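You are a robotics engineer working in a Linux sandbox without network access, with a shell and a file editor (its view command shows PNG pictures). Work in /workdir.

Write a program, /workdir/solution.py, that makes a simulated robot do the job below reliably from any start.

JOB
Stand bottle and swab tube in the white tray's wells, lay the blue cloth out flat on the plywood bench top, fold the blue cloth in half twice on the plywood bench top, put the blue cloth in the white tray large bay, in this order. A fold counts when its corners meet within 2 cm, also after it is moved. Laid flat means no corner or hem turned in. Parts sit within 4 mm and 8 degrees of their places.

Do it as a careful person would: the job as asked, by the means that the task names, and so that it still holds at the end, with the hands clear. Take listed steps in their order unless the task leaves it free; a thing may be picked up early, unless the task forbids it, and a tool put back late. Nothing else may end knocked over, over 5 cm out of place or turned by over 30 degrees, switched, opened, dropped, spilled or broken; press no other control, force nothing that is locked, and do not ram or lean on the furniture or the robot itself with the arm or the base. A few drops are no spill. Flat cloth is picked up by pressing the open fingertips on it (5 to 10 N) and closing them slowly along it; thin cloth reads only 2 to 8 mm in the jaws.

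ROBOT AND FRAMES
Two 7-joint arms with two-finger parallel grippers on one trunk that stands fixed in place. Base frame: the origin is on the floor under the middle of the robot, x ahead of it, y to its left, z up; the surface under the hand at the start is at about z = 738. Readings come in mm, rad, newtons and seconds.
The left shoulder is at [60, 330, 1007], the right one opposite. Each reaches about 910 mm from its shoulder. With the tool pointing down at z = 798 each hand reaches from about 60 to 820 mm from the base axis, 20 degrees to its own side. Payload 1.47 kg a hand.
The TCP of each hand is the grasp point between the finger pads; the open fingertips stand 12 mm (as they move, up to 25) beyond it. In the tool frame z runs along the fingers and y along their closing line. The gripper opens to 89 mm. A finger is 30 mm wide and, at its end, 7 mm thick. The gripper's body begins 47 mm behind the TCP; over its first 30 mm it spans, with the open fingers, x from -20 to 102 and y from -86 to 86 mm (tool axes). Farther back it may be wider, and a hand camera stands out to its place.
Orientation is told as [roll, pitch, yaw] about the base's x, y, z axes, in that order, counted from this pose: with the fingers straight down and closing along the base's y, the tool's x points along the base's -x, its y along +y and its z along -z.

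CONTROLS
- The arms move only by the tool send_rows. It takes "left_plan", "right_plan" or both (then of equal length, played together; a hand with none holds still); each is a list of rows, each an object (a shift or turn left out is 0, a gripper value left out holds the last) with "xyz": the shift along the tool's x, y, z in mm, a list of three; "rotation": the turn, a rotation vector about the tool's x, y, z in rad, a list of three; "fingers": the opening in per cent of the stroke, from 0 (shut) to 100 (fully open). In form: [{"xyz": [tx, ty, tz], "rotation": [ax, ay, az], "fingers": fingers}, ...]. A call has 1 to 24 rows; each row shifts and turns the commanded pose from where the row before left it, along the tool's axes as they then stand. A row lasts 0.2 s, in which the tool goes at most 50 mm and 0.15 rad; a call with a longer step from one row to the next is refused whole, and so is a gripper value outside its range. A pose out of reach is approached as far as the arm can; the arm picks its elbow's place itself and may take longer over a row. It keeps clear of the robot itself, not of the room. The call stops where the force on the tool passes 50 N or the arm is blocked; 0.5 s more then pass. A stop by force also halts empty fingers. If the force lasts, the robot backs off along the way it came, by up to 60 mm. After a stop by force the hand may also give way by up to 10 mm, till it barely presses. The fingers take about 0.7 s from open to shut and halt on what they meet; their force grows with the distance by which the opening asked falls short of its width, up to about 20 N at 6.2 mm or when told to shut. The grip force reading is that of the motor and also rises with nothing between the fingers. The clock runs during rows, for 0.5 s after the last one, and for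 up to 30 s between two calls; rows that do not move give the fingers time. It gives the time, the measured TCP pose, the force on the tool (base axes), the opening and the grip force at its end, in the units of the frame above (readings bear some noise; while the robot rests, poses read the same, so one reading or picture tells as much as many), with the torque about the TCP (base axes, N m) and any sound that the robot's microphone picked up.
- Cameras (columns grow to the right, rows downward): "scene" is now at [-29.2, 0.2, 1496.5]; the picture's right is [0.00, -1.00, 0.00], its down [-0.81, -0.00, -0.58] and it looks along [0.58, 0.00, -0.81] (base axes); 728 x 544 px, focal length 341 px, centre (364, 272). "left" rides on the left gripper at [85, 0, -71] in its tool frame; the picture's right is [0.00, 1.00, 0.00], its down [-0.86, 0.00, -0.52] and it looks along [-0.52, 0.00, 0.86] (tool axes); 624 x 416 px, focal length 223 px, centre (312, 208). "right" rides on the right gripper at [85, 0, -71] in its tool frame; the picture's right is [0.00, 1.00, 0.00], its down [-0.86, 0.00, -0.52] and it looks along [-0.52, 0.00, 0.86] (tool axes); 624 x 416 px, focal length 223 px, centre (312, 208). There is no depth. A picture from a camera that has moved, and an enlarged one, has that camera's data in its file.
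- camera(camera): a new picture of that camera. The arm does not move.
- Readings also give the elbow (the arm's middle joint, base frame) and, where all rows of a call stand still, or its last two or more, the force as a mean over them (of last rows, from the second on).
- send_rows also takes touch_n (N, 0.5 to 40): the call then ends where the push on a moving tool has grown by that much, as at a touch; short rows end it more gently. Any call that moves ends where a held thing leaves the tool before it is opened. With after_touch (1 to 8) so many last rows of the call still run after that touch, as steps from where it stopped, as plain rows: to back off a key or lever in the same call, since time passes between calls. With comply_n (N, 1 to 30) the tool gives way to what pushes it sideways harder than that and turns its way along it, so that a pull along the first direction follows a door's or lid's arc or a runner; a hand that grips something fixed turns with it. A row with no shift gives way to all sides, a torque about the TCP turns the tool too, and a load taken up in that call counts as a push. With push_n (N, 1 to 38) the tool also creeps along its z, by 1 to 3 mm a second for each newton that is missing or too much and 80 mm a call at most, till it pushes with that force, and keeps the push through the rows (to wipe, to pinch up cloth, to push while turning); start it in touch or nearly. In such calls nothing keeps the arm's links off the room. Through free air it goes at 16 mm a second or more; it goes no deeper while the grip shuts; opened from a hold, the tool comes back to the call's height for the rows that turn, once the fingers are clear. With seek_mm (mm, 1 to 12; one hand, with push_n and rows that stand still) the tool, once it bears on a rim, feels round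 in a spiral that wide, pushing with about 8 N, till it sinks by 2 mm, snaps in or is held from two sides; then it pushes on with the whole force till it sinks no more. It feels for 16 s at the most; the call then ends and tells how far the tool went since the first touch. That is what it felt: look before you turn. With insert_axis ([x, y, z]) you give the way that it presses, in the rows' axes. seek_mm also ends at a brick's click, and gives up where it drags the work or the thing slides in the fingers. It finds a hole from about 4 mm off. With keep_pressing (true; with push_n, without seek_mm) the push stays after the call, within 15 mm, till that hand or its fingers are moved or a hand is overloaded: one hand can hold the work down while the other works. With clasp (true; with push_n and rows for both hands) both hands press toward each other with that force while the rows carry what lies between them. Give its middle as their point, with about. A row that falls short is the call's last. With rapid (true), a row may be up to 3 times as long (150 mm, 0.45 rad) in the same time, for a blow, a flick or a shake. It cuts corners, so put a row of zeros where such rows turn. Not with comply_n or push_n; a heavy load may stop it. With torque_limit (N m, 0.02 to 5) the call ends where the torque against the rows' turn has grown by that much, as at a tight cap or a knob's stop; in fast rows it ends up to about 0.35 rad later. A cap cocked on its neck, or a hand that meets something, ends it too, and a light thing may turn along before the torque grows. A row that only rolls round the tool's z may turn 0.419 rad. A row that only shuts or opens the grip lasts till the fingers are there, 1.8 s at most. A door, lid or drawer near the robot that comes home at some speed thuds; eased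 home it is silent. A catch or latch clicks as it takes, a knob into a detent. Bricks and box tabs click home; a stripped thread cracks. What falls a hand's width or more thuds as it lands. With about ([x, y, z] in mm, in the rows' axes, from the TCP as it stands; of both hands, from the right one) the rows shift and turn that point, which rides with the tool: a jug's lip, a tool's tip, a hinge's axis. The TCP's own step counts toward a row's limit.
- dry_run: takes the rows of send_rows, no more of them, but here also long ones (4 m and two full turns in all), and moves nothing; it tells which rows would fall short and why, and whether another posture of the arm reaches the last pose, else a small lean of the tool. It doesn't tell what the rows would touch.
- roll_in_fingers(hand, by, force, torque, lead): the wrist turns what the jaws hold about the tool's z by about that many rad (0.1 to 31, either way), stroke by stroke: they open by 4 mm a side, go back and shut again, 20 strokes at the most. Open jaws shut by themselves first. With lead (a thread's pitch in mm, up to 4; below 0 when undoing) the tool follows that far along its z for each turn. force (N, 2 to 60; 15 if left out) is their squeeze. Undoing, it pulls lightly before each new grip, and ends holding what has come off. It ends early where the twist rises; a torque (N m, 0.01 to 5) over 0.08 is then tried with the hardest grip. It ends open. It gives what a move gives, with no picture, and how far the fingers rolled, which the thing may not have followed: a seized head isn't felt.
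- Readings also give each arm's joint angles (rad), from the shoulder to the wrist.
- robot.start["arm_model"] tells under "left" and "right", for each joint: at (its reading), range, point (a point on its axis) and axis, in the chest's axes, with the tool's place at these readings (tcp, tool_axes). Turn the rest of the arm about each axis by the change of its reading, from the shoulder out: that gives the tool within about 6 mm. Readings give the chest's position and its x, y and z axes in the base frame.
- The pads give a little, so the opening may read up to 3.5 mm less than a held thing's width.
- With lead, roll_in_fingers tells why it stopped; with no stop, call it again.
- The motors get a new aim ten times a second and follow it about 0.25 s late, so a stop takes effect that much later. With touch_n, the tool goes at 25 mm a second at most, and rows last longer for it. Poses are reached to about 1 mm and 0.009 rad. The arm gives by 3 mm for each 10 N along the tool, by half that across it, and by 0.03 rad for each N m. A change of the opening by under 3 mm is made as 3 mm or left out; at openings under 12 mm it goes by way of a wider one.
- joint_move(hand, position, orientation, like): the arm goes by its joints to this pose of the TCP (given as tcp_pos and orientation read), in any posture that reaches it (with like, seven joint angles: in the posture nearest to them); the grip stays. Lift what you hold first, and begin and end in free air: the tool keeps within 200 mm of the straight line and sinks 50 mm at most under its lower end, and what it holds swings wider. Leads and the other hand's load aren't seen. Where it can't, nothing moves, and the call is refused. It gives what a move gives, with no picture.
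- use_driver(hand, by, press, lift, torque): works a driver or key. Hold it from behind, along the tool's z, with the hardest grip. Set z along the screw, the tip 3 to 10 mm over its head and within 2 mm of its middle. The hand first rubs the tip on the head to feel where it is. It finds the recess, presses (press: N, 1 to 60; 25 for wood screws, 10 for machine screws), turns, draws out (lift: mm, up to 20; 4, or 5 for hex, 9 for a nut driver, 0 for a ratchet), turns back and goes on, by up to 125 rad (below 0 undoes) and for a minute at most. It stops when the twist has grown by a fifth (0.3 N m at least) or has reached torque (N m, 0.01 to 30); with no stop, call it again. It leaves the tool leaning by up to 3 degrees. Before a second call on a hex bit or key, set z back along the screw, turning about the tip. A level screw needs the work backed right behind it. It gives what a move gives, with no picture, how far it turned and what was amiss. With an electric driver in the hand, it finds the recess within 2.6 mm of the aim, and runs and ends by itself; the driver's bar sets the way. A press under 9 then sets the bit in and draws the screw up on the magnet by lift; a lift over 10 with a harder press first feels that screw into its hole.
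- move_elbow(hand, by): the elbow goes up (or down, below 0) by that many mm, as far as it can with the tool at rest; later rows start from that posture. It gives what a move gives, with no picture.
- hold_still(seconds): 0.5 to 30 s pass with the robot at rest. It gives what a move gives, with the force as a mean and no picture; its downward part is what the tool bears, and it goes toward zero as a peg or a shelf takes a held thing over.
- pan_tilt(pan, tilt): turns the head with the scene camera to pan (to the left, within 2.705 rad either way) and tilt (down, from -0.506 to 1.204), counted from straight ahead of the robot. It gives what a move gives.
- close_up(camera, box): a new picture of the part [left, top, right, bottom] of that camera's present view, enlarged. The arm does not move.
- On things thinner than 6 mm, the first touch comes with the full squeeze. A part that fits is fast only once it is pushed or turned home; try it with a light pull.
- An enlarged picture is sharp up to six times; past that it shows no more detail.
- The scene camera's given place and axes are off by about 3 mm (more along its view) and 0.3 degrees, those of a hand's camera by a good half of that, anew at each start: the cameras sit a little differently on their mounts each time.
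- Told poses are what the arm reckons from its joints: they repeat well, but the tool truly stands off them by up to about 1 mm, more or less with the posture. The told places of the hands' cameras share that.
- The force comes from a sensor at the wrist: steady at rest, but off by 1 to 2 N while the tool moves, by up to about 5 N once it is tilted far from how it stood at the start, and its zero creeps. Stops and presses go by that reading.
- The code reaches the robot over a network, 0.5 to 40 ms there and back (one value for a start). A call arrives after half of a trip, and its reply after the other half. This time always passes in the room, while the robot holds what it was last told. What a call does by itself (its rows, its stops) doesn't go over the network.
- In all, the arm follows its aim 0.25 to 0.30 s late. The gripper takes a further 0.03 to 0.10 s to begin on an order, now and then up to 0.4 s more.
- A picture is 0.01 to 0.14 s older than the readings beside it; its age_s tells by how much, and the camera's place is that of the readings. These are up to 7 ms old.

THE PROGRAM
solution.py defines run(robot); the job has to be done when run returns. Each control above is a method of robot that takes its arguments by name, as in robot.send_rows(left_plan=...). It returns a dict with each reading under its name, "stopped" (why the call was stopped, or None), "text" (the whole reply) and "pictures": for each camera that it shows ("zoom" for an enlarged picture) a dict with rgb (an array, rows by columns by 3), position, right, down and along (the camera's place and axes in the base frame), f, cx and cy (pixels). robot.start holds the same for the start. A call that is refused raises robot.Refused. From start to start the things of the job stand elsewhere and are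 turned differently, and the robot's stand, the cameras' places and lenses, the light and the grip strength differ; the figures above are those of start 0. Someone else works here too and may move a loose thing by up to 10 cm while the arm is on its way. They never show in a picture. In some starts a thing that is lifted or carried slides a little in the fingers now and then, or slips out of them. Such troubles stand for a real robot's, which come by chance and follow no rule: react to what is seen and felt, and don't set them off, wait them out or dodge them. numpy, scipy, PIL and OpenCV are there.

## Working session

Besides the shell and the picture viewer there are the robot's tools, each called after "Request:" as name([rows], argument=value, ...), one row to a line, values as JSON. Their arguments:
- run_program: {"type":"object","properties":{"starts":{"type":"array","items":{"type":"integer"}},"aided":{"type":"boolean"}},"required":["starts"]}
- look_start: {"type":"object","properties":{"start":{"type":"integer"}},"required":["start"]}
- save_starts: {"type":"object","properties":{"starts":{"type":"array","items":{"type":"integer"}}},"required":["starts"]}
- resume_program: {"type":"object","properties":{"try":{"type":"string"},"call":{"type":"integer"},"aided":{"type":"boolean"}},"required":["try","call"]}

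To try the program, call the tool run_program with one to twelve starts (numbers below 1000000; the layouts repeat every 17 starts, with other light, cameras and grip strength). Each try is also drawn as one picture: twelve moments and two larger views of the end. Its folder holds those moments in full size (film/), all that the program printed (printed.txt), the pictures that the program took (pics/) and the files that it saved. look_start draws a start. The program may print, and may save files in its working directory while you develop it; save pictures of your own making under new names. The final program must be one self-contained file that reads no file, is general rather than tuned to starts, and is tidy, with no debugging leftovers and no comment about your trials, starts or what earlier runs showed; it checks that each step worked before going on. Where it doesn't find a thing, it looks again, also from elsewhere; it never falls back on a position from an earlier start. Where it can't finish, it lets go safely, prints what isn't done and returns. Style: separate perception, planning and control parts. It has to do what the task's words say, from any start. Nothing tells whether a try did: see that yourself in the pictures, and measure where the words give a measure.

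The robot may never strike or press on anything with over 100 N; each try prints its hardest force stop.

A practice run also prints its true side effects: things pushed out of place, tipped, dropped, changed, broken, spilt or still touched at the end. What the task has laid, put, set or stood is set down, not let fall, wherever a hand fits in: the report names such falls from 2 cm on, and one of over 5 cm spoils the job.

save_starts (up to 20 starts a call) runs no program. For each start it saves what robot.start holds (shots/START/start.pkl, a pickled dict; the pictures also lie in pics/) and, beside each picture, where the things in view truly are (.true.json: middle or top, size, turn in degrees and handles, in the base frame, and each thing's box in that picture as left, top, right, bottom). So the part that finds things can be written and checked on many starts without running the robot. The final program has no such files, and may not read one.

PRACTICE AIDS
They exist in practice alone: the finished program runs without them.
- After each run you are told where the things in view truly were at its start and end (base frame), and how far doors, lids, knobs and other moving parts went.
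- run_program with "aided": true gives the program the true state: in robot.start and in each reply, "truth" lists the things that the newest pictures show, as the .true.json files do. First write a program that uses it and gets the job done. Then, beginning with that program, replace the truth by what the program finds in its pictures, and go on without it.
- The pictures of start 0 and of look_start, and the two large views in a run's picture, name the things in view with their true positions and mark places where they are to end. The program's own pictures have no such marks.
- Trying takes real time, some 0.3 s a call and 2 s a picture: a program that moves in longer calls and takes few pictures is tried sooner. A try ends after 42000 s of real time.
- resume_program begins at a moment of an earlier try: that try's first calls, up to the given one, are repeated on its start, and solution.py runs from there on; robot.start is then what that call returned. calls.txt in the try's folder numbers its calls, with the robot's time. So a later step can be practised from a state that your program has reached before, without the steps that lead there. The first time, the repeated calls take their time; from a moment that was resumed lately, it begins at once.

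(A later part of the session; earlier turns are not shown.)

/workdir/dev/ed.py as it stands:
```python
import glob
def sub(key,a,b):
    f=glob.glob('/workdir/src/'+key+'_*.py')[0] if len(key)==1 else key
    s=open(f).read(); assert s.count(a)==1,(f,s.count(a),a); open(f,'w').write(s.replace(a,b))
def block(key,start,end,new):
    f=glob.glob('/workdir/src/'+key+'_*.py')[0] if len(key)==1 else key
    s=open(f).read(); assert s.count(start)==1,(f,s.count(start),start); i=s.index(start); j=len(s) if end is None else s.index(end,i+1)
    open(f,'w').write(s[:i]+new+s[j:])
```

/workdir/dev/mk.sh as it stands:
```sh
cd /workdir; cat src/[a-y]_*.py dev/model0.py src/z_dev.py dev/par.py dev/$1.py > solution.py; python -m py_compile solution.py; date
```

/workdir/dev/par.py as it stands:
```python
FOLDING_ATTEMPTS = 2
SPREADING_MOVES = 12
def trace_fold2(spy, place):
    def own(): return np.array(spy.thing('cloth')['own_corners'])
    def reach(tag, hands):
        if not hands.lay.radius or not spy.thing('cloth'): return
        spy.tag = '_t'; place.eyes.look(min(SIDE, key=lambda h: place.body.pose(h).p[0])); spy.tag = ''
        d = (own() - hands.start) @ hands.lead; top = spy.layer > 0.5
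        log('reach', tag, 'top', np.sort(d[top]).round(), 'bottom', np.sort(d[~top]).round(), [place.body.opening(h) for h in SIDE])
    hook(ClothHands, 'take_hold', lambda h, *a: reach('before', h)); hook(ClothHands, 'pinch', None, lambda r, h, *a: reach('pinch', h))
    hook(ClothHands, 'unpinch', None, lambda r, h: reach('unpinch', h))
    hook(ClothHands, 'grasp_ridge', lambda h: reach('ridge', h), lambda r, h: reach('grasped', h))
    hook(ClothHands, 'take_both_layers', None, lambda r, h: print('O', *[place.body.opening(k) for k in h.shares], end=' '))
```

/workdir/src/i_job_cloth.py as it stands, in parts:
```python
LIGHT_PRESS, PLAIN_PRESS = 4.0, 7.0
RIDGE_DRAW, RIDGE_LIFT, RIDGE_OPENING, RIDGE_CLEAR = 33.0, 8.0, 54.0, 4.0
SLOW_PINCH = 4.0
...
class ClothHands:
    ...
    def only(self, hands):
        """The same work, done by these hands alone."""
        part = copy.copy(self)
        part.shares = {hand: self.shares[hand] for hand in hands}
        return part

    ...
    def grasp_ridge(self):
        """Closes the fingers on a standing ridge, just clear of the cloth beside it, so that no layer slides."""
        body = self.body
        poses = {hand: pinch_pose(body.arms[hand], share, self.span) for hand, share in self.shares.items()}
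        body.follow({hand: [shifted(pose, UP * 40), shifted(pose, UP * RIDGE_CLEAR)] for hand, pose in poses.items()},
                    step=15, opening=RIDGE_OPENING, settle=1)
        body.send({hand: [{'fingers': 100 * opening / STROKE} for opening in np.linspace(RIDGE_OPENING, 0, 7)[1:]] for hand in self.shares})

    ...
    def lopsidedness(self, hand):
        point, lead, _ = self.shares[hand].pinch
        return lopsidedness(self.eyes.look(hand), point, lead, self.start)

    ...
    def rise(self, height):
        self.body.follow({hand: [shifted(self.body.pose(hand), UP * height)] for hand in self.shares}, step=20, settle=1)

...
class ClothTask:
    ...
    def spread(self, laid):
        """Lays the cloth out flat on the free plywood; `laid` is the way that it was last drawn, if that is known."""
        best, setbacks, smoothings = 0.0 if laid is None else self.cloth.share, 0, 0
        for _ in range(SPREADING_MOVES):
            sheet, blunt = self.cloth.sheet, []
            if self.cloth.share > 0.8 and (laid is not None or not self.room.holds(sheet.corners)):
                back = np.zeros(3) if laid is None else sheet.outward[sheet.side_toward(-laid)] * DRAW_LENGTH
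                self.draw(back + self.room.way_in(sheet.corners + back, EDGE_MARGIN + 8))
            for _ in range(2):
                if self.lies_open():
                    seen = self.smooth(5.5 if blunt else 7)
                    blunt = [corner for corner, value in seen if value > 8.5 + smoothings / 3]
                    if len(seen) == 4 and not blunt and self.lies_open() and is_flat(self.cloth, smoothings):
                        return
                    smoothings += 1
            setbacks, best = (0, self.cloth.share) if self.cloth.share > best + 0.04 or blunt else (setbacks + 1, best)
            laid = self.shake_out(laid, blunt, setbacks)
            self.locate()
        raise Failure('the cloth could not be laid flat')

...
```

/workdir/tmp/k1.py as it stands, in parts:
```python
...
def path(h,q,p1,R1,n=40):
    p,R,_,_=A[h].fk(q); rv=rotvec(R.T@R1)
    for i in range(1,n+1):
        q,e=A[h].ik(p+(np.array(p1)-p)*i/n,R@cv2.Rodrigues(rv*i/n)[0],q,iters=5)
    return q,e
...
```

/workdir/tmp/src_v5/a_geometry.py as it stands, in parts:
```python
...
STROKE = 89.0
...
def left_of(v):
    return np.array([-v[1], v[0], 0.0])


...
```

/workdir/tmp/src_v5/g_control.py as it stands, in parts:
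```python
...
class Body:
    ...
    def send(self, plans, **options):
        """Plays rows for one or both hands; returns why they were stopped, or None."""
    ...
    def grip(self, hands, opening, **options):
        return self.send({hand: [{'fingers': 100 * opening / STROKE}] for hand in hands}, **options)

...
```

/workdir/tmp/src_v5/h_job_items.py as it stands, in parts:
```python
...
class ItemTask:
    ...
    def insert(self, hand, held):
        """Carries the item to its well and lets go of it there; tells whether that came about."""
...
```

Request:
resume_program(try="035_start2", call=271, aided=true)

```text
start 2: the program ran to its end; ended at 574 s after 42 calls; force stops 0; side effects: none; picture: runs/060_start2/film.png
truly, at the start (base frame, mm): orange cleaner bottle middle [427.0, -161.0, 760.0], turned -85.0 degrees; green swab tube middle [424.0, -218.0, 754.0], turned -91.0 degrees; blue cloth middle [579.0, -156.0, 762.0], its own corners [[704.0, -212.0, 742.0], [654.0, -131.0, 742.0], [504.0, -99.0, 742.0], [529.0, -219.0, 753.0]], 28% lying open; plywood bench top top [659.0, 296.0, 742.0], turned -86.0 degrees; white tray large bay top [421.0, 378.0, 745.0], turned -86.0 degrees; white cleaning tray middle [457.0, 381.0, 756.0], turned -86.0 degrees
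truly, at the end (base frame, mm): orange cleaner bottle middle [561.0, 439.0, 804.0], turned -54.0 degrees; green swab tube middle [569.0, 336.0, 785.0], turned -62.0 degrees; blue cloth middle [430.0, 102.0, 744.0], its own corners [[358.0, 11.0, 747.0], [356.0, 21.0, 742.0], [354.0, 29.0, 742.0], [354.0, 25.0, 745.0]], 27% lying open; plywood bench top top [659.0, 296.0, 742.0], turned -86.0 degrees; white tray large bay top [421.0, 378.0, 745.0], turned -86.0 degrees; white cleaning tray middle [457.0, 380.0, 756.0], turned -86.0 degrees
50 fold2 o 4.0 e-2 O 3.2 4.0 27 G2=19 state A 0.50 [339.9 163.1 329.6 165.6] [10.8 15.4] [[375.0, -178.0, 746.0], [350.0, 152.0, 750.0], [359.0, 167.0, 746.0], [376.0, -170.0, 745.0]]
 reach before top [-167.  171.] bottom [-175.  156.] [48.1, 48.1]
 reach pinch top [-164.  166.] bottom [-172.  152.] [48.1, 4.0]
 reach ridge top [-152.  150.] bottom [-160.  136.] [48.1, 4.0]
 reach grasped top [-133.  141.] bottom [-151.  136.] [7.9, 4.0]
 state A 0.26 [178.5 168.4 169.  163. ] [6.6 8.5] [[358.0, 11.0, 747.0], [356.0, 21.0, 742.0], [354.0, 29.0, 742.0], [354.0, 25.0, 745.0]]
 offsets (8 -1 0) (18 -3 5) (4 0 3)
```

```bash
cd /workdir && ls runs/060_start2/; python dev/view.py 3 620 runs/060_start2/snap01[0-9]*.pkl; grep -v "^ *[0-9]* c" runs/060_start2/log.txt | cut -c1-110 | sed -n 22,44p
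```

```text
act005.pkl
calls.txt
film
film.png
log.txt
pics
printed.txt
snap001_scene.pkl
snap002_scene.pkl
snap003_scene.pkl
snap004_scene.pkl
snap005_scene.pkl
snap006_left.pkl
snap007_right.pkl
snap008_left_t.pkl
snap009_scene_s.pkl
snap010_left_t.pkl
snap011_scene_s.pkl
snap012_left.pkl
snap013_left_t.pkl
snap014_left_t.pkl
snap015_scene_s.pkl
snap016_scene.pkl
snap017_scene.pkl
solution.py
19 send_rows t=531.8 wall 5.7 {'right_plan': 2} 
       right [507.8, 3.5, 776.1] F [0.2, -0.2, -0.4] o 4.0 7.0 q [0.4, 0.7, 0.2, 1.6, 0.0, 1.1, 0.5]
   >> say o 4.0
20 send_rows t=533.4 wall 7.0 {'left_plan': 5, 'right_plan': 5} 
       left [405.1, 3.6, 812.9] F [-0.4, 0.1, 0.0] o 48.1 0.0 q [-0.2, 0.4, 1.0, 2.3, -0.9, 0.7, 1.5]
       right [541.4, 4.5, 776.1] F [0.0, -0.3, -0.1] o 4.0 7.1 q [0.4, 0.8, 0.2, 1.4, -0.0, 1.2, 0.5]
   >> say e-2
   >> reach ridge top [-152.  150.] bottom [-160.  136.] [48.1, 4.0]
23 send_rows t=535.0 wall 8.3 {'left_plan': 5} 
       left [410.4, -1.8, 774.9] F [-0.5, 0.1, -0.1] o 54.0 0.0 q [-0.1, 0.5, 0.9, 2.3, -1.1, 0.6, 1.7]
24 send_rows t=547.7 wall 67.9 {'left_plan': 6} 
       left [410.3, -1.8, 775.5] F [-0.1, 0.3, 2.7] o 7.9 4.2 q [-0.1, 0.5, 0.9, 2.3, -1.1, 0.6, 1.7]
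   >> reach grasped top [-133.  141.] bottom [-151.  136.] [7.9, 4.0]
26 send_rows t=549.2 wall 6.5 {'left_plan': 2} 
       left [409.8, -2.1, 782.9] F [-0.3, 0.4, 0.1] o 3.2 21.3 q [-0.1, 0.5, 0.9, 2.3, -1.0, 0.6, 1.6]
27 send_rows t=550.2 wall 3.7 {'left_plan': 2, 'right_plan': 2} 
       left [409.7, -1.9, 794.8] F [-0.3, 0.0, -0.1] o 3.2 22.2 q [-0.1, 0.4, 0.9, 2.3, -1.0, 0.6, 1.6]
       right [541.3, 4.8, 788.9] F [-0.2, -0.1, -0.5] o 4.0 7.0 q [0.4, 0.8, 0.2, 1.4, -0.0, 1.2, 0.5]
   >> layers [ 2.  1. -0.  3.]
29 send_rows t=552.6 wall 11.4 {'left_plan': 9, 'right_plan': 9} 
       left [408.8, -2.9, 950.7] F [-0.3, 0.4, -0.3] o 3.2 21.7 q [-0.4, -0.2, 1.3, 2.2, -0.1, 0.8, 0.9]
       right [542.2, 5.2, 949.2] F [-0.1, -0.4, -0.7] o 4.0 6.9 q [0.4, 0.6, 0.2, 1.2, 0.0, 1.6, 0.6]
30 send_rows t=557.4 wall 19.9 {'left_plan': 21, 'right_plan': 21} 
```

View /workdir/tmp/a.png

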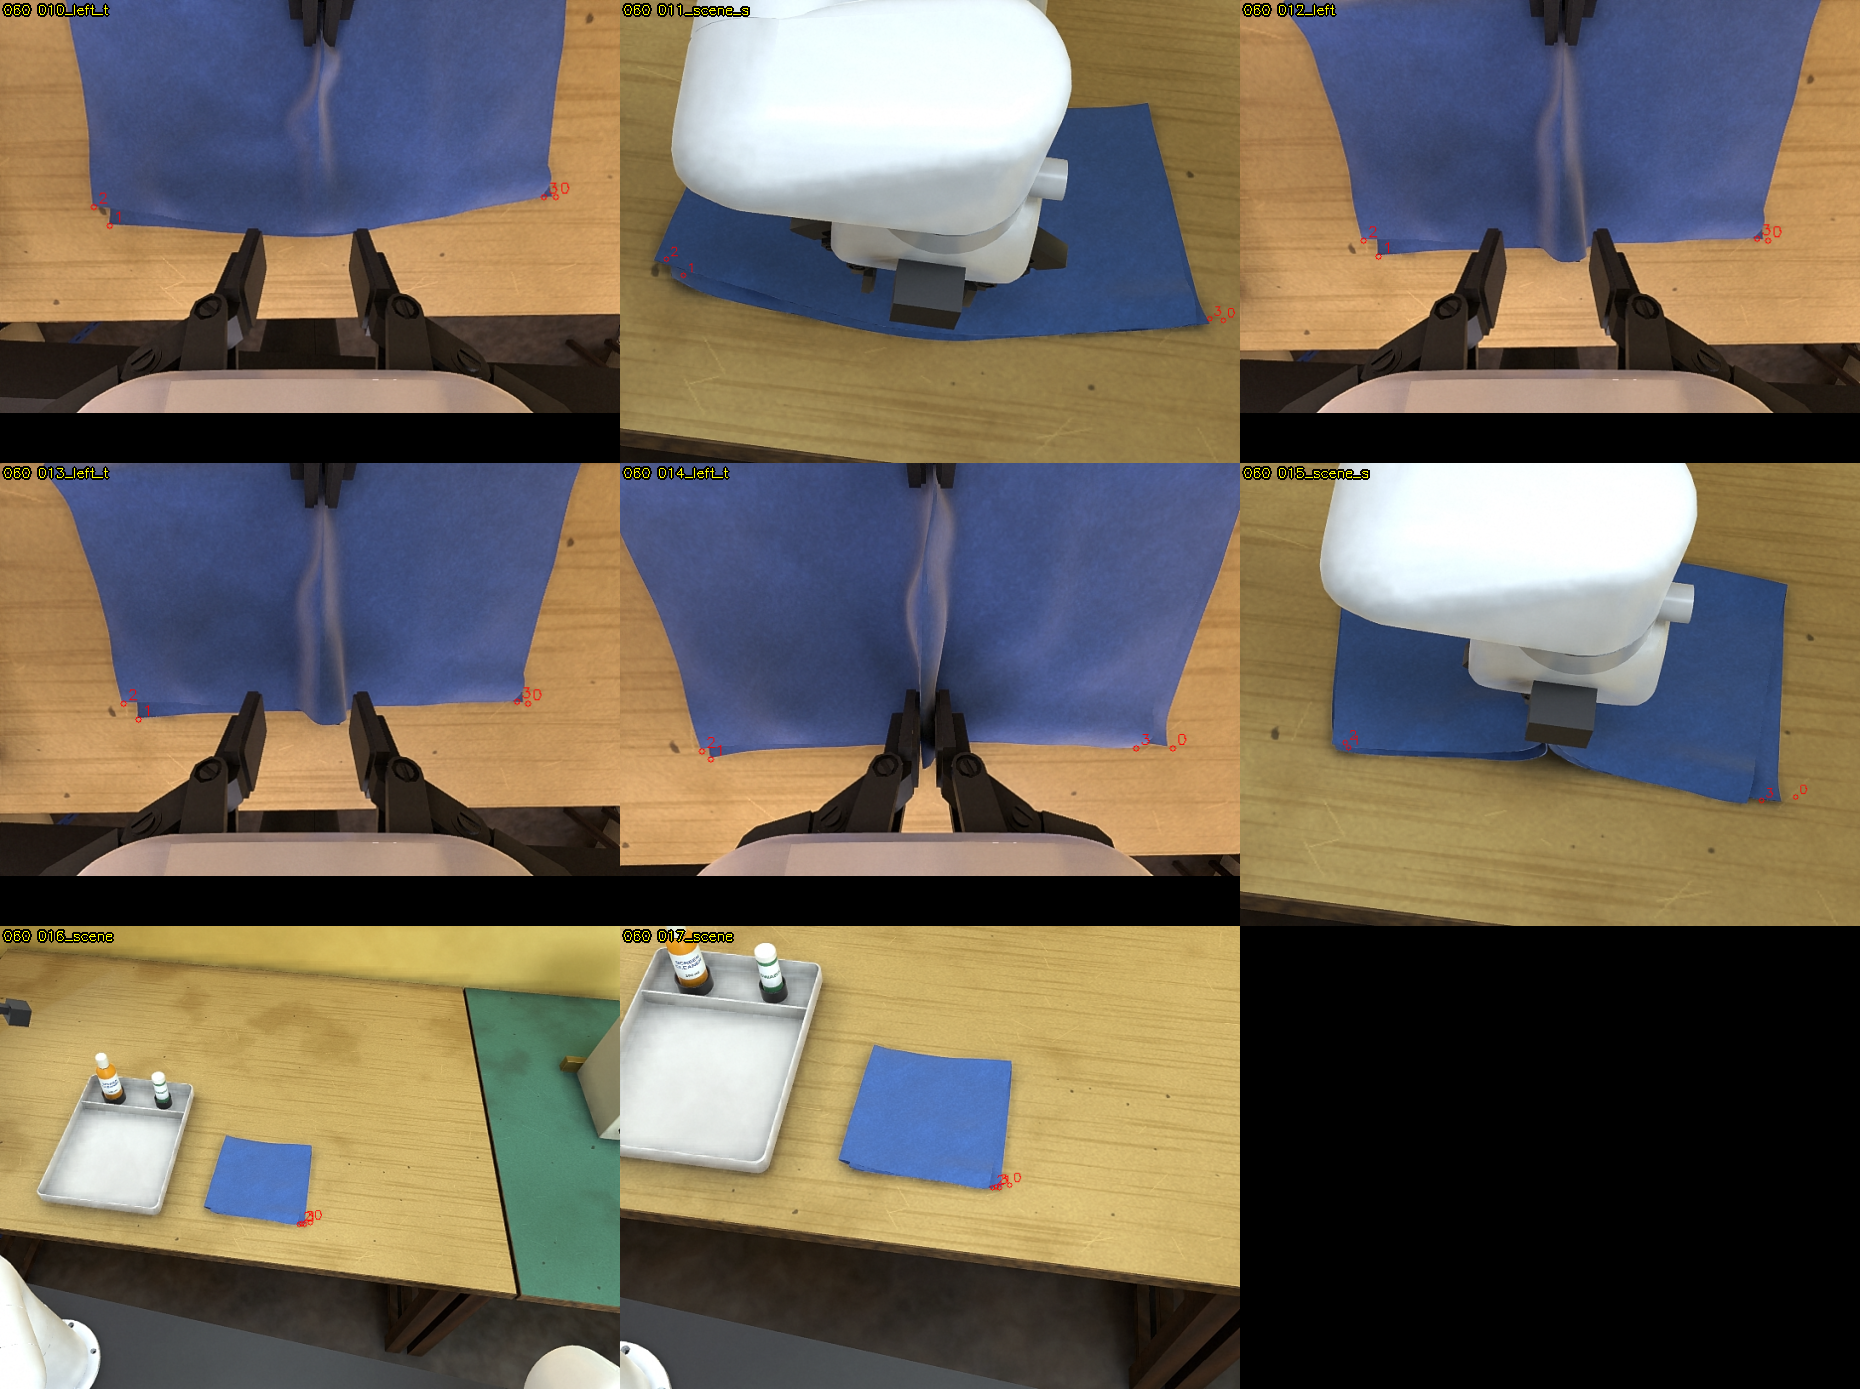

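```bash
cd /workdir && cat > tmp/e.py <<'EOF'
import sys; sys.path.insert(0,'dev')
from ed import *
sub('i',"body.send({hand: [{'fingers': 100 * opening / STROKE} for opening in np.linspace(RIDGE_OPENING, 0, 7)[1:]] for hand in self.shares})",
"body.grip(self.shares, 24)\n        body.grip(self.shares, 0)")
sub('i',"= 33.0, 8.0, 54.0, 4.0","= 45.0, 8.0, 54.0, 8.5")
EOF
python tmp/e.py; sh dev/mk.sh x22
```

```text
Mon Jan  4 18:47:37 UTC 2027
```

Request:
resume_program(try="035_start2", call=271, aided=true)

```text
start 2: the program ran to its end; ended at 562 s after 43 calls; force stops 0; side effects: none; picture: runs/061_start2/film.png
truly, at the start (base frame, mm): orange cleaner bottle middle [427.0, -161.0, 760.0], turned -85.0 degrees; green swab tube middle [424.0, -218.0, 754.0], turned -91.0 degrees; blue cloth middle [579.0, -156.0, 762.0], its own corners [[704.0, -212.0, 742.0], [654.0, -131.0, 742.0], [504.0, -99.0, 742.0], [529.0, -219.0, 753.0]], 28% lying open; plywood bench top top [659.0, 296.0, 742.0], turned -86.0 degrees; white tray large bay top [421.0, 378.0, 745.0], turned -86.0 degrees; white cleaning tray middle [457.0, 381.0, 756.0], turned -86.0 degrees
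truly, at the end (base frame, mm): orange cleaner bottle middle [561.0, 439.0, 804.0], turned -54.0 degrees; green swab tube middle [569.0, 336.0, 785.0], turned -62.0 degrees; blue cloth middle [424.0, 114.0, 744.0], its own corners [[345.0, 28.0, 748.0], [341.0, 42.0, 743.0], [343.0, 48.0, 742.0], [346.0, 36.0, 747.0]], 26% lying open; plywood bench top top [659.0, 296.0, 742.0], turned -86.0 degrees; white tray large bay top [421.0, 378.0, 745.0], turned -86.0 degrees; white cleaning tray middle [457.0, 380.0, 756.0], turned -86.0 degrees
50 fold2 o 3.6 e-3 O 3.2 3.6 26 G2=21 state A 0.50 [339.8 163.1 329.6 165.6] [10.8 15.4] [[375.0, -178.0, 746.0], [350.0, 152.0, 750.0], [359.0, 167.0, 746.0], [376.0, -170.0, 745.0]]
 reach before top [-167.  170.] bottom [-175.  156.] [48.1, 48.1]
 reach pinch top [-164.  166.] bottom [-171.  152.] [48.1, 3.6]
 reach ridge top [-143.  143.] bottom [-151.  128.] [48.1, 3.6]
 reach grasped top [-124.  128.] bottom [-132.  123.] [3.2, 3.6]
 state A 0.25 [166.5 169.6 162.4 172.2] [5.2 6.8] [[345.0, 28.0, 748.0], [341.0, 42.0, 743.0], [343.0, 48.0, 742.0], [346.0, 36.0, 747.0]]
 offsets (6 2 1) (20 -1 6) (12 -2 5)
```

```bash
cd /workdir; python dev/view.py 3 620 runs/061_start2/snap01[3-57]*.pkl; grep -v "^ *[0-9]* c" runs/061_start2/log.txt | cut -c1-110 | sed -n 25,42p; sed -n '/def take_both_layers/,/def lopsidedness/p' src/i_job_cloth.py
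```

```text
20 send_rows t=532.1 wall 8.3 {'left_plan': 6, 'right_plan': 6} 
       left [416.8, 4.3, 813.6] F [-0.6, 0.3, -0.1] o 48.1 0.1 q [-0.2, 0.4, 1.0, 2.3, -0.9, 0.7, 1.5]
       right [553.6, 4.5, 775.4] F [0.0, -0.2, -0.3] o 3.6 7.9 q [0.4, 0.8, 0.2, 1.3, -0.0, 1.2, 0.5]
   >> say e-3
   >> reach ridge top [-143.  143.] bottom [-151.  128.] [48.1, 3.6]
23 send_rows t=533.7 wall 6.8 {'left_plan': 5} 
       left [422.1, -2.7, 778.3] F [-0.4, 0.3, 0.2] o 54.0 0.0 q [-0.1, 0.5, 0.9, 2.2, -1.1, 0.6, 1.6]
24 send_rows t=534.9 wall 5.1 {'left_plan': 1} 
       left [422.1, -2.7, 778.3] F [-0.4, 0.2, 0.1] o 23.9 0.1 q [-0.1, 0.5, 0.9, 2.2, -1.1, 0.6, 1.6]
25 send_rows t=536.1 wall 5.4 {'left_plan': 1} 
       left [422.3, -3.2, 779.7] F [-0.2, -0.4, 2.6] o 3.2 25.3 q [-0.1, 0.5, 0.9, 2.2, -1.0, 0.6, 1.6]
   >> reach grasped top [-124.  128.] bottom [-132.  123.] [3.2, 3.6]
27 send_rows t=537.1 wall 5.1 {'left_plan': 2} 
       left [422.3, -2.4, 786.6] F [0.1, 0.2, -0.2] o 3.2 24.6 q [-0.1, 0.5, 0.9, 2.2, -1.0, 0.6, 1.6]
28 send_rows t=538.0 wall 5.5 {'left_plan': 2, 'right_plan': 2} 
       left [422.2, -2.3, 798.7] F [0.0, 0.1, -0.2] o 3.2 25.3 q [-0.1, 0.4, 0.9, 2.2, -1.0, 0.6, 1.6]
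       right [554.0, 4.6, 787.8] F [-0.4, -0.6, -0.1] o 3.6 7.8 q [0.4, 0.8, 0.2, 1.3, -0.0, 1.2, 0.5]
   >> layers [ 2.  1. -0.  3.]
    def take_both_layers(self):
        """Takes hold of a doubled cloth.

        At the open edge a pinch gets the top layer alone. So the other hand first draws the spine
        away, which makes both layers buckle up there in a ridge.
        """
        at_spine, at_edge = sorted(self.shares, key=lambda hand: self.shares[hand].side)
        spine, edge, shift = self.only([at_spine]), self.only([at_edge]), -left_of(self.lead) * RIDGE_DRAW
        self.rise(-40)
        if not spine.take_hold(ONE_LAYER, 3, RIDGE_LIFT):
            return False
        self.body.follow({hand: [shifted(self.body.pose(hand), shift)] for hand in self.shares}, step=10, settle=1)
        self.shift(dict.fromkeys(self.shares, shift))
        self.shift({at_edge: self.lead * np.clip(self.lopsidedness(at_edge) / 2, -15, 15)})
        edge = self.only([at_edge])
        edge.grasp_ridge()
        edge.rise(RIDGE_LIFT)
        self.rise(12)
        if self.body.opening(at_edge) > TWO_LAYERS or 1:
            return True
        spine.lower(RIDGE_LIFT)
        spine.unpinch()
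        return False

    def lopsidedness(self, hand):
```

View /workdir/tmp/a.png

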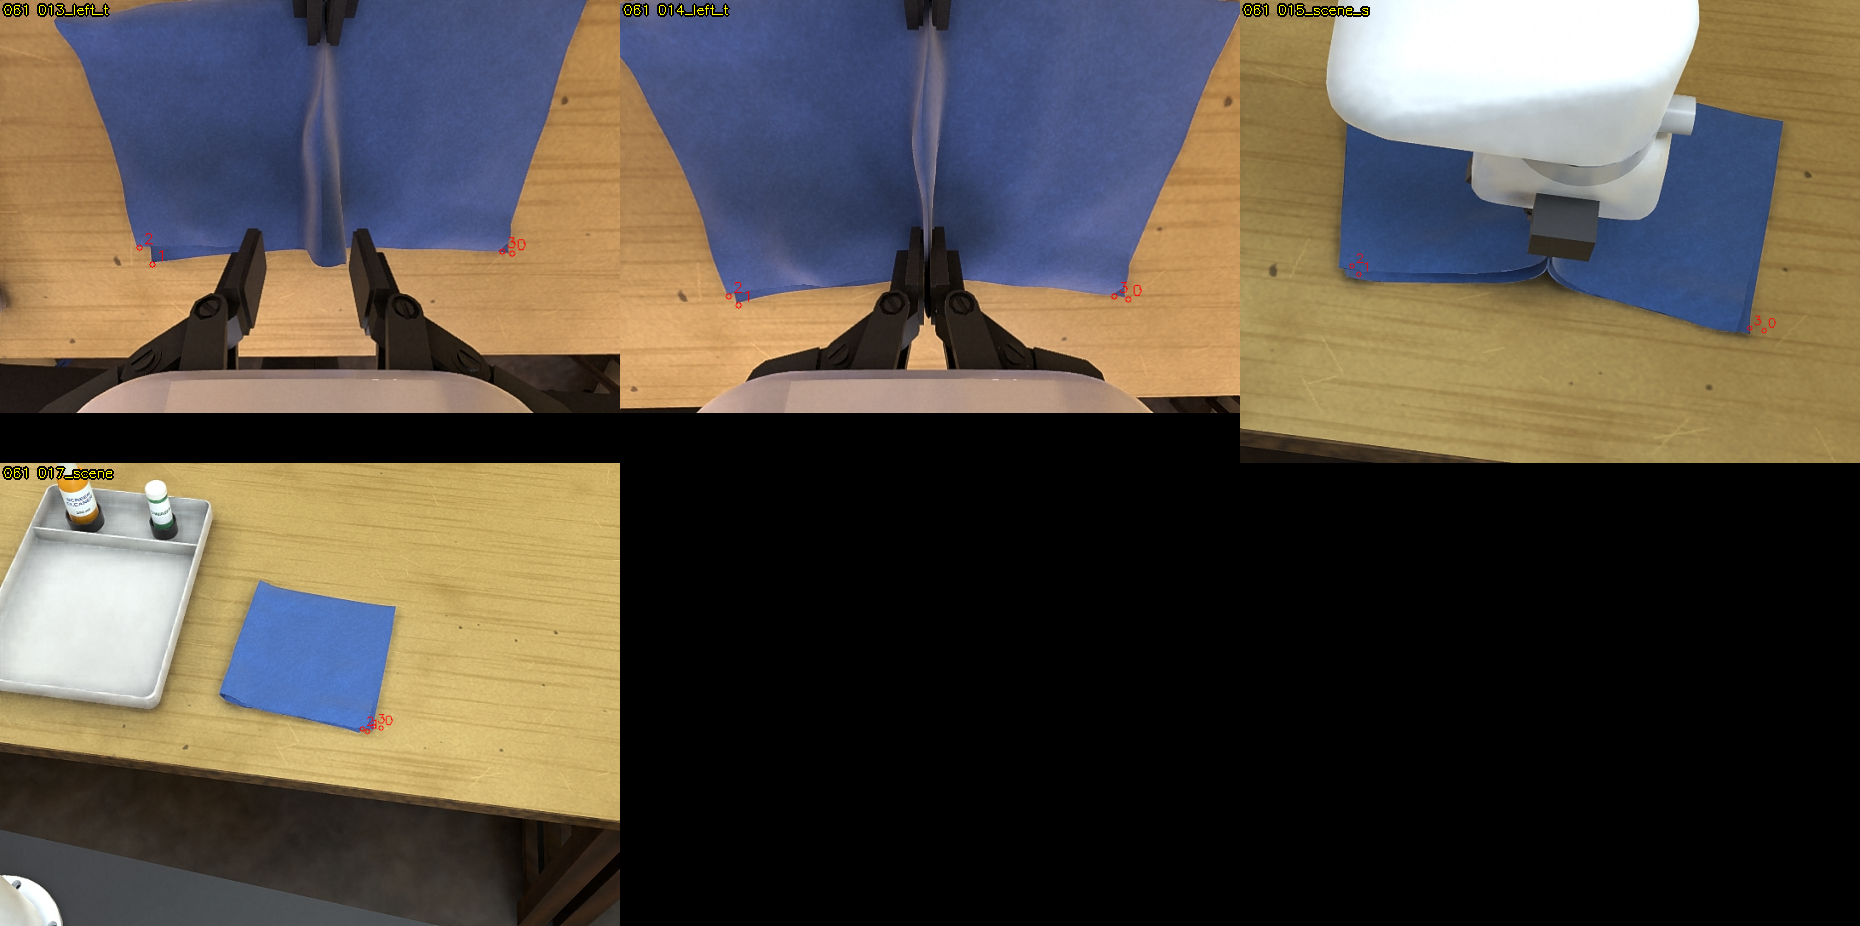

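```bash
cd /workdir && for r in runs/055* runs/056* ; do grep -h -A40 "reach pinch" $r/log.txt | grep -E "reach pinch|offsets" | grep -B1 offsets | grep -v "^--" | cut -c6-120; done | paste - - | awk '{print}' | head -40; python dev/f1.py 056 2>/dev/null | tail -30
```

```text
 reach pinch top [-132.  147.] bottom [-147.  141.] [3.5, 3.2]	 offsets (3 -3 0) (4 5 1) (-3 9 2)
 reach pinch top [-148.  141.] bottom [-160.  145.] [2.0, 3.6]	 offsets (66 -109 0) (69 -100 7) (3 -1 10)
 reach pinch top [-148.  147.] bottom [-148.  149.] [3.6, 3.9]	 offsets (5 -0 1) (13 1 1) (13 3 2)
 reach pinch top [-149.  142.] bottom [-149.  143.] [3.6, 3.2]	 offsets (48 -104 0) (51 -100 1) (7 -6 3)
 reach pinch top [-148.  148.] bottom [-149.  142.] [4.4, 3.2]	 offsets (4 -10 3) (5 -13 4) (5 -10 5)
 reach pinch top [-140.  136.] bottom [-141.  137.] [3.1, 2.0]	 offsets (14 -2 -1) (9 -8 1) (13 -7 1)
 reach pinch top [-130.  114.] bottom [-148.  112.] [3.1, 2.0]	 offsets (8 -4 -1) (9 -1 0) (-5 20 -1)
 reach pinch top [-153.  138.] bottom [-153.  157.] [2.0, 2.5]	 offsets (58 -77 0) (60 -75 6) (11 -1 2)
 reach pinch top [-149.  145.] bottom [-148.  154.] [2.5, 2.8]	 offsets (61 -103 0) (59 -102 4) (3 -0 1)
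 reach pinch top [-143.  142.] bottom [-146.  146.] [4.4, 3.2]	 offsets (6 2 2) (4 -0 5) (4 -1 15)
-8.1 e10 g-18 056_43r | -7.7 e25 g- 056_40r | -6.6 e4 g-23* 056_45r | -6.3 e-2 g- | -6.0 e-4 g0 | -5.5 e-4 g- | -5.3 e-6 g- | -5.2 e-4 g-1 | -4.9 e-3 g-1 | -4.8 e-2 g-1 | -4.6 e0 g- | -4.4 e-3 g-0* | -4.2 e13 g- 056_40r | -4.1 e-12 g- 056_38r | -4.0 e-6 g-3 | -3.8 e-5 g1 | -2.8 e2 g4 | -2.8 e2 g-1 | -2.5 e2 g1 | -2.3 e- g- | -2.1 e1 g-0 | -2.0 e0 g3 | -1.9 e- g- | -1.6 e-2 g2 | -1.5 e30 g- 056_39l | -1.2 e0 g2 | -0.9 e-32 g- 056_38r | 0.1 e-4 g2 | 0.4 e1 g1 | 0.6 e12 g- 056_39l | 1.3 e11 g-1 056_42r | 1.4 e2 g4 | 2.4 e9 g1 | 3.3 e-4 g2
```

```bash
cd /workdir && for r in runs/056*; do echo $r $(cat $r/printed.txt | cut -c1-700); done; cat dev/blunt.py
```

```text
runs/056_start34 27 s 34 p 53 p 81 D 93 p 96 D 96 b8 b5 97 b2 b6 98 z11 diag 470 453 fold1 o 2.3 2.0 e-4 e-4 53 G1 (2 3) (2 8) fold2 o 3.5 2.9 27 G2=14 stow o 3.2 26 G3=8 [542] Done.
runs/056_start35 26 s 32 s 31 p 56 p 89 D 96 p 93 D 96 b7 b3 96 b7 b15 97 b8 b16 98 b0 b0 98 p 96 96 p 95 D 96 p 95 D 98 b1 b4 98 b8 b11 99 b1 b4 99 b9 b13 99 p 97 97 b3 b1 97 b3 b12 100 b6 b13 99 b1 b2 99 p 95 D 96 b2 b14 98 b0 b2 98 b1 b2 98 b1 b12 98 p 96 96 b1 b2 96 b0 b6 94 b0 b8 92 p 92 [1502] Stopped: the cloth could not be laid flat. [1502] Not done: lay the cloth out flat, fold it twice and put it in the large bay.
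runs/056_start36 unc 26 s 44 p 75 p 96 D 99 b3 b3 99 b1 b5 100 z9 diag 472 467 fold1 o 2.0 2.0 e0 e-6 50 G1 (2 -3) (-3 5) fold2 o 2.0 3.2 31 G2=127 [492] AGAIN p 27 s 26 s 20 s 29 s 29 s 29 s 34 s 38 p 57 p 67 p 93 D 97 b0 b10 97 b? b? 89 p 91 [1098] Stopped: the cloth could not be laid flat. [1098] Not done: lay the cloth out flat, fold it twice and put it in the large bay.
runs/056_start37 unc 29 s 45 p 76 p 91 D 91 p 98 D 98 b2 b4 98 b1 b3 98 z1 diag 469 470 fold1 o 2.4 2.1 e-2 e1 52 G1 (-1 -1) (-0 -2) fold2 o 3.6 2.7 26 G2=14 stow o 4.5 27 G3=8 [565] Done.
runs/056_start38 27 s 40 p 67 p 98 D 100 b6 b4 100 b1 b0 100 z1 diag 471 466 fold1 o 2.0 2.0 e-6 e-12 un(l2.0 r2.0) 85 [412] AGAIN p 97 D 100 b1 b2 100 b6 b4 100 z3 diag 474 466 fold1 o 2.5 2.0 e0 e-32 un(l2.5 r2.0) 87 [589] AGAIN [589] Not done: lay the cloth out flat, fold it twice and put it in the large bay.
runs/056_start39 27 s 44 p 57 p 95 D 96 b1 b17 92 b1 b0 94 b0 b21 91 p 92 D 97 b0 b0 91 b0 b0 97 z7 diag 463 472 fold1 o 1.9 2.3 e30 un(l1.9 r2.3) 84 [590] AGAIN p 94 D 99 b0 b7 99 b1 b0 99 z11 diag 473 470 fold1 o 2.3 2.3 e12 un(l2.3 r2.3) 86 [768] AGAIN [768] Not done: lay the cloth out flat, fold it twice and put it in the large bay.
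runs/056_start40 unc 28 s 34 s 43 p 96 D 98 b4 b0 98 b5 b8 99 z8 diag 471 462 fold1 o 1.9 1.9 e-2 e25 un(l1.9 r1.9) 83 [421] AGAIN p 98 D 99 b3 b2 99 b5 b6 100 z8 diag 475 466 fold1 o 2.5 2.5 e-4 e13 un(l2.5 r2.5) 83 [601] AGAIN [601] Not done: lay the cloth out flat, fold it twice and put it in the large bay.
runs/056_start41 27 s 44 p 71 p 93 D 98 b2 b2 98 b0 b0 99 z2 diag 473 474 fold1 o 2.3 2.3 e-2 e2 53 G1 (1 0) (2 1) fold2 o 2.3 3.2 29 G2=114 [453] AGAIN s 35 p 85 D 93 p 93 D 99 b0 b3 99 b1 b5 98 b2 b7 98 b0 b2 98 z12 diag 474 467 fold1 o 2.3 2.3 e1 e2 53 G1 (4 0) (1 5) fold2 un(r6.8) o 4.0 3.2 27 G2=14 stow o 2.9 26 G3=17 [918] Done.
runs/056_start42 [43] Bslip [144] Tslip 27 s 32 p 33 s 26 s 35 p 69 p 92 D 97 b4 b1 97 b0 b1 100 z8 diag 477 467 fold1 o 2.4 2.4 e-3 e9 53 G1 (-1 -4) (1 -6) fold2 o 2.7 2.0 25 G2=15 stow un(l2.0) 25 stow un(l2.0) 26 [660] AGAIN s 33 p 31 s 38 p 89 D 97 b4 b4 97 b2 b2 97 z7 diag 466 465 fold1 o 2.4 2.4 e2 e11 53 G1 (-1 -4) (4 -3) fold2 o 3.1 2.0 26 G2=28 [1029] AGAIN [1029] Not done: lay the cloth out flat, fold it twice and put it in the large bay.
runs/056_start43 28 s 34 s 47 p 61 p 95 D 98 b1 b5 98 b5 b0 98 z10 diag 466 468 fold1 o 2.5 2.5 e-4 e10 49 G1 (0 -12) (-18 -6) fold2 o 2.0 2.5 30 G2=96 [495] AGAIN s 50 p 97 D 99 b5 b2 99 b4 b1 99 z4 diag 465 471 fold1 o 2.5 2.5 e-4 e-5 50 G1 (1 -1) (-1 -2) fold2 un(r6.5) o 2.5 2.8 32 G2=120 [792] AGAIN [792] Not done: lay the cloth out flat, fold it twice and put it in the large bay.
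runs/056_start44 unc [85] Bslip 27 s 38 s 33 s 37 p 62 p 86 D 86 p 89 D 90 p 92 D 98 b7 b3 99 b0 b0 100 z8 diag 468 475 fold1 o 2.0 2.4 e2 e0 53 G1 (-1 -2) (3 -2) fold2 o 2.4 2.9 31 G2=103 [687] AGAIN p 26 s 42 p 78 p 78 p 80 p 75 p 90 D 97 b4 b3 98 b4 b17 98 b3 b2 98 b3 b17 98 p 98 D 99 b5 b4 99 b15 b2 99 b5 b4 99 b15 b1 99 p 98 D 99 b6 b4 99 b6 b16 99 b6 b3 99 b5 b16 99 p 98 D 98 b8 b4 98 b14 b0 98 b7 b3 98 b14 b2 98 p 98 D 98 b8 b5 98 b13 b15 98 b16 b16 98 b6 b5 98 p 97 [2067] Stopped: the cloth could not be laid flat. [2067] Not done: lay the cloth out flat, fold it twice and put it in the large bay.
runs/056_start45 27 s 46 s 53 p 59 p 89 D 95 b17 b9 95 b0 b2 99 b4 b8 98 b7 b5 99 p 94 D 100 b7 b6 100 b9 b0 100 z14 diag 462 468 fold1 un(r1.2) o 2.4 2.4 e-3 e4 51 G1 (-0 -3) (-23 -0) fold2 un(r6.8) o 4.0 3.2 26 G2=16 stow o 3.6 25 G3=18 [781] Done.
import sys,re,glob; sys.path.insert(0,'dev')
from view import *
ims=[];labs=[]
for spec in sys.argv[2:]:
    s,_,pick=spec.partition(':'); D='runs/%s_start%s'%(sys.argv[1],s); L=open(D+'/log.txt').read().split('\n'); n=-1
    for i,l in enumerate(L):
        m=re.search(r'say b(\d+)',l)
        if m and float(m[1])>=10:
            n+=1
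            if pick and str(n) not in pick.split(','): continue
            k=int(re.search(r'snap (\d+)',L[i-1])[1]); f=glob.glob(D+'/snap%03d*'%k)[0]; d=load(f); o=np.array([t for t in d['truth'] if 'cloth' in t['name']][0]['own_corners'])
            c=o[np.argmin(np.linalg.norm(o-d['position'],axis=1))]; u,v=project(d,c)[0].astype(int)
            ims.append(np.clip(draw(f)[max(v-45,0):v+45,u-45:u+45]*1.4,0,255).astype(np.uint8)); labs.append('%s #%d b%s z%.0f'%(s,k,m[1],c[2]-d['table']))
grid(ims,labs,6,250,'tmp/a.png')
```

```bash
cd /workdir && python dev/blunt.py 056 35 44 45 39
```

```text
(no output)
```

View /workdir/tmp/a.png

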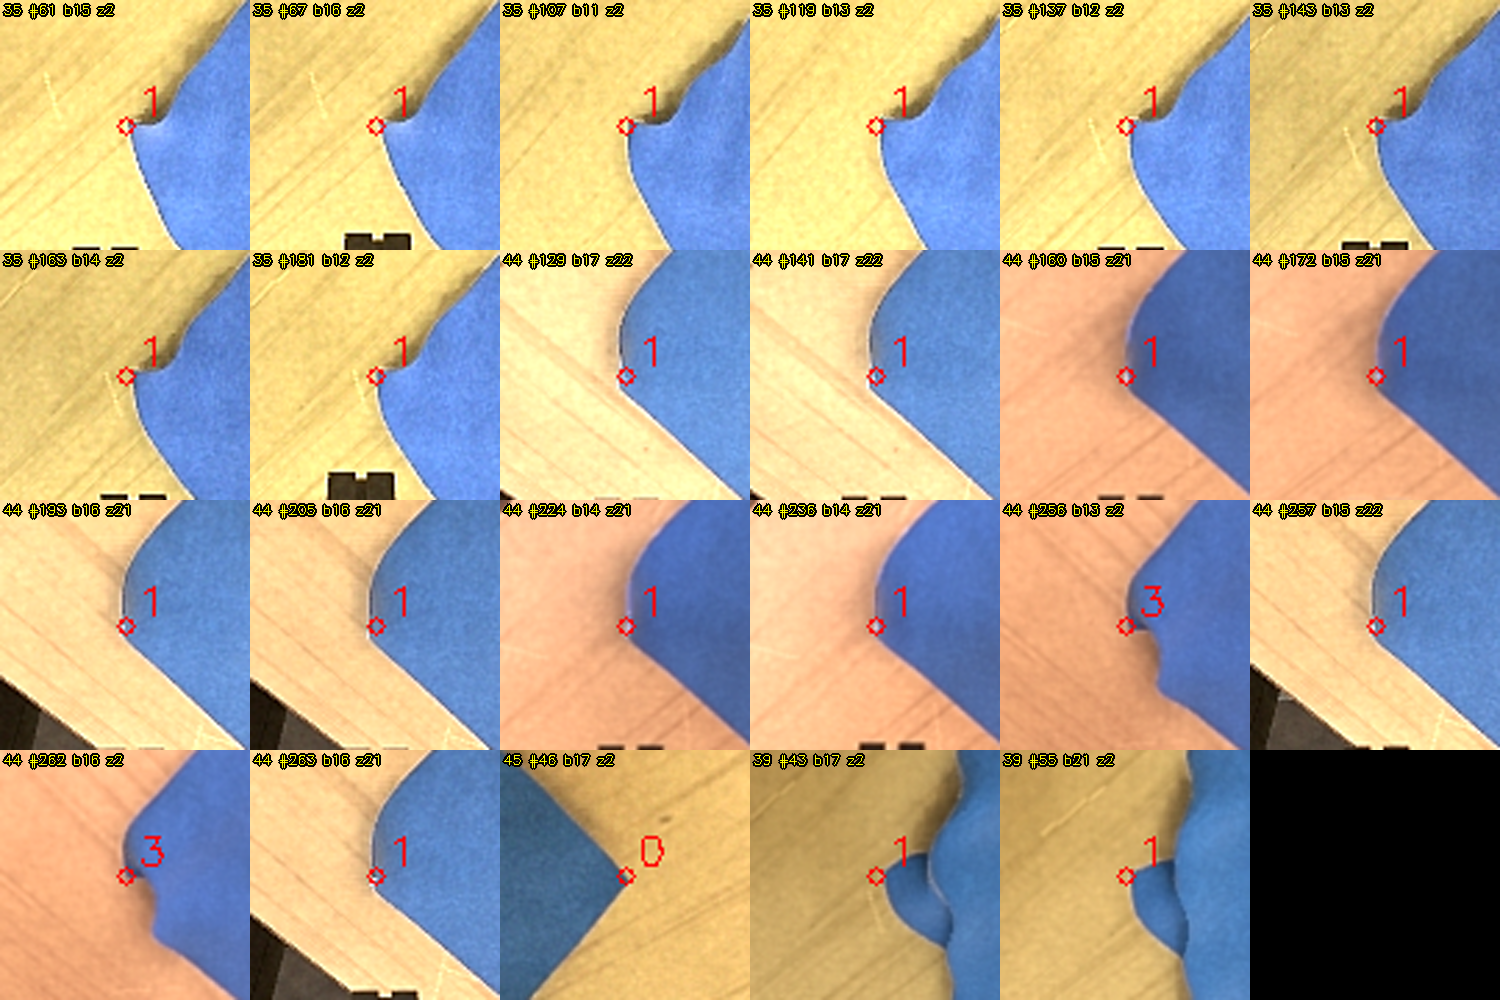

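```bash
cd /workdir && cat > tmp/e.py <<'EOF'
import sys; sys.path.insert(0,'dev')
from ed import *
sub('i',"= 45.0, 8.0, 54.0, 8.5","= 38.0, 8.0, 54.0, 8.5")
block('i','        edge = self.only([at_edge])\n        edge.grasp_ridge()','    def lopsidedness(self','''        edge = self.only([at_edge])
        edge.grasp_ridge()
        self.rise(12)
        return True

''')
sub('i',"spine, edge, shift = self.only([at_spine]), self.only([at_edge]), -left_of(self.lead) * RIDGE_DRAW","spine, shift = self.only([at_spine]), -left_of(self.lead) * RIDGE_DRAW")
sub('i',"value > 8.5 + smoothings / 3]","value > 8.5 + smoothings ** 2 / 2]")
EOF
python tmp/e.py; sed -i 's/^FOLDING_ATTEMPTS = 2/FOLDING_ATTEMPTS = 3/' dev/par.py; sh dev/mk.sh x5
```

```text
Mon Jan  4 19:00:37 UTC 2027
```

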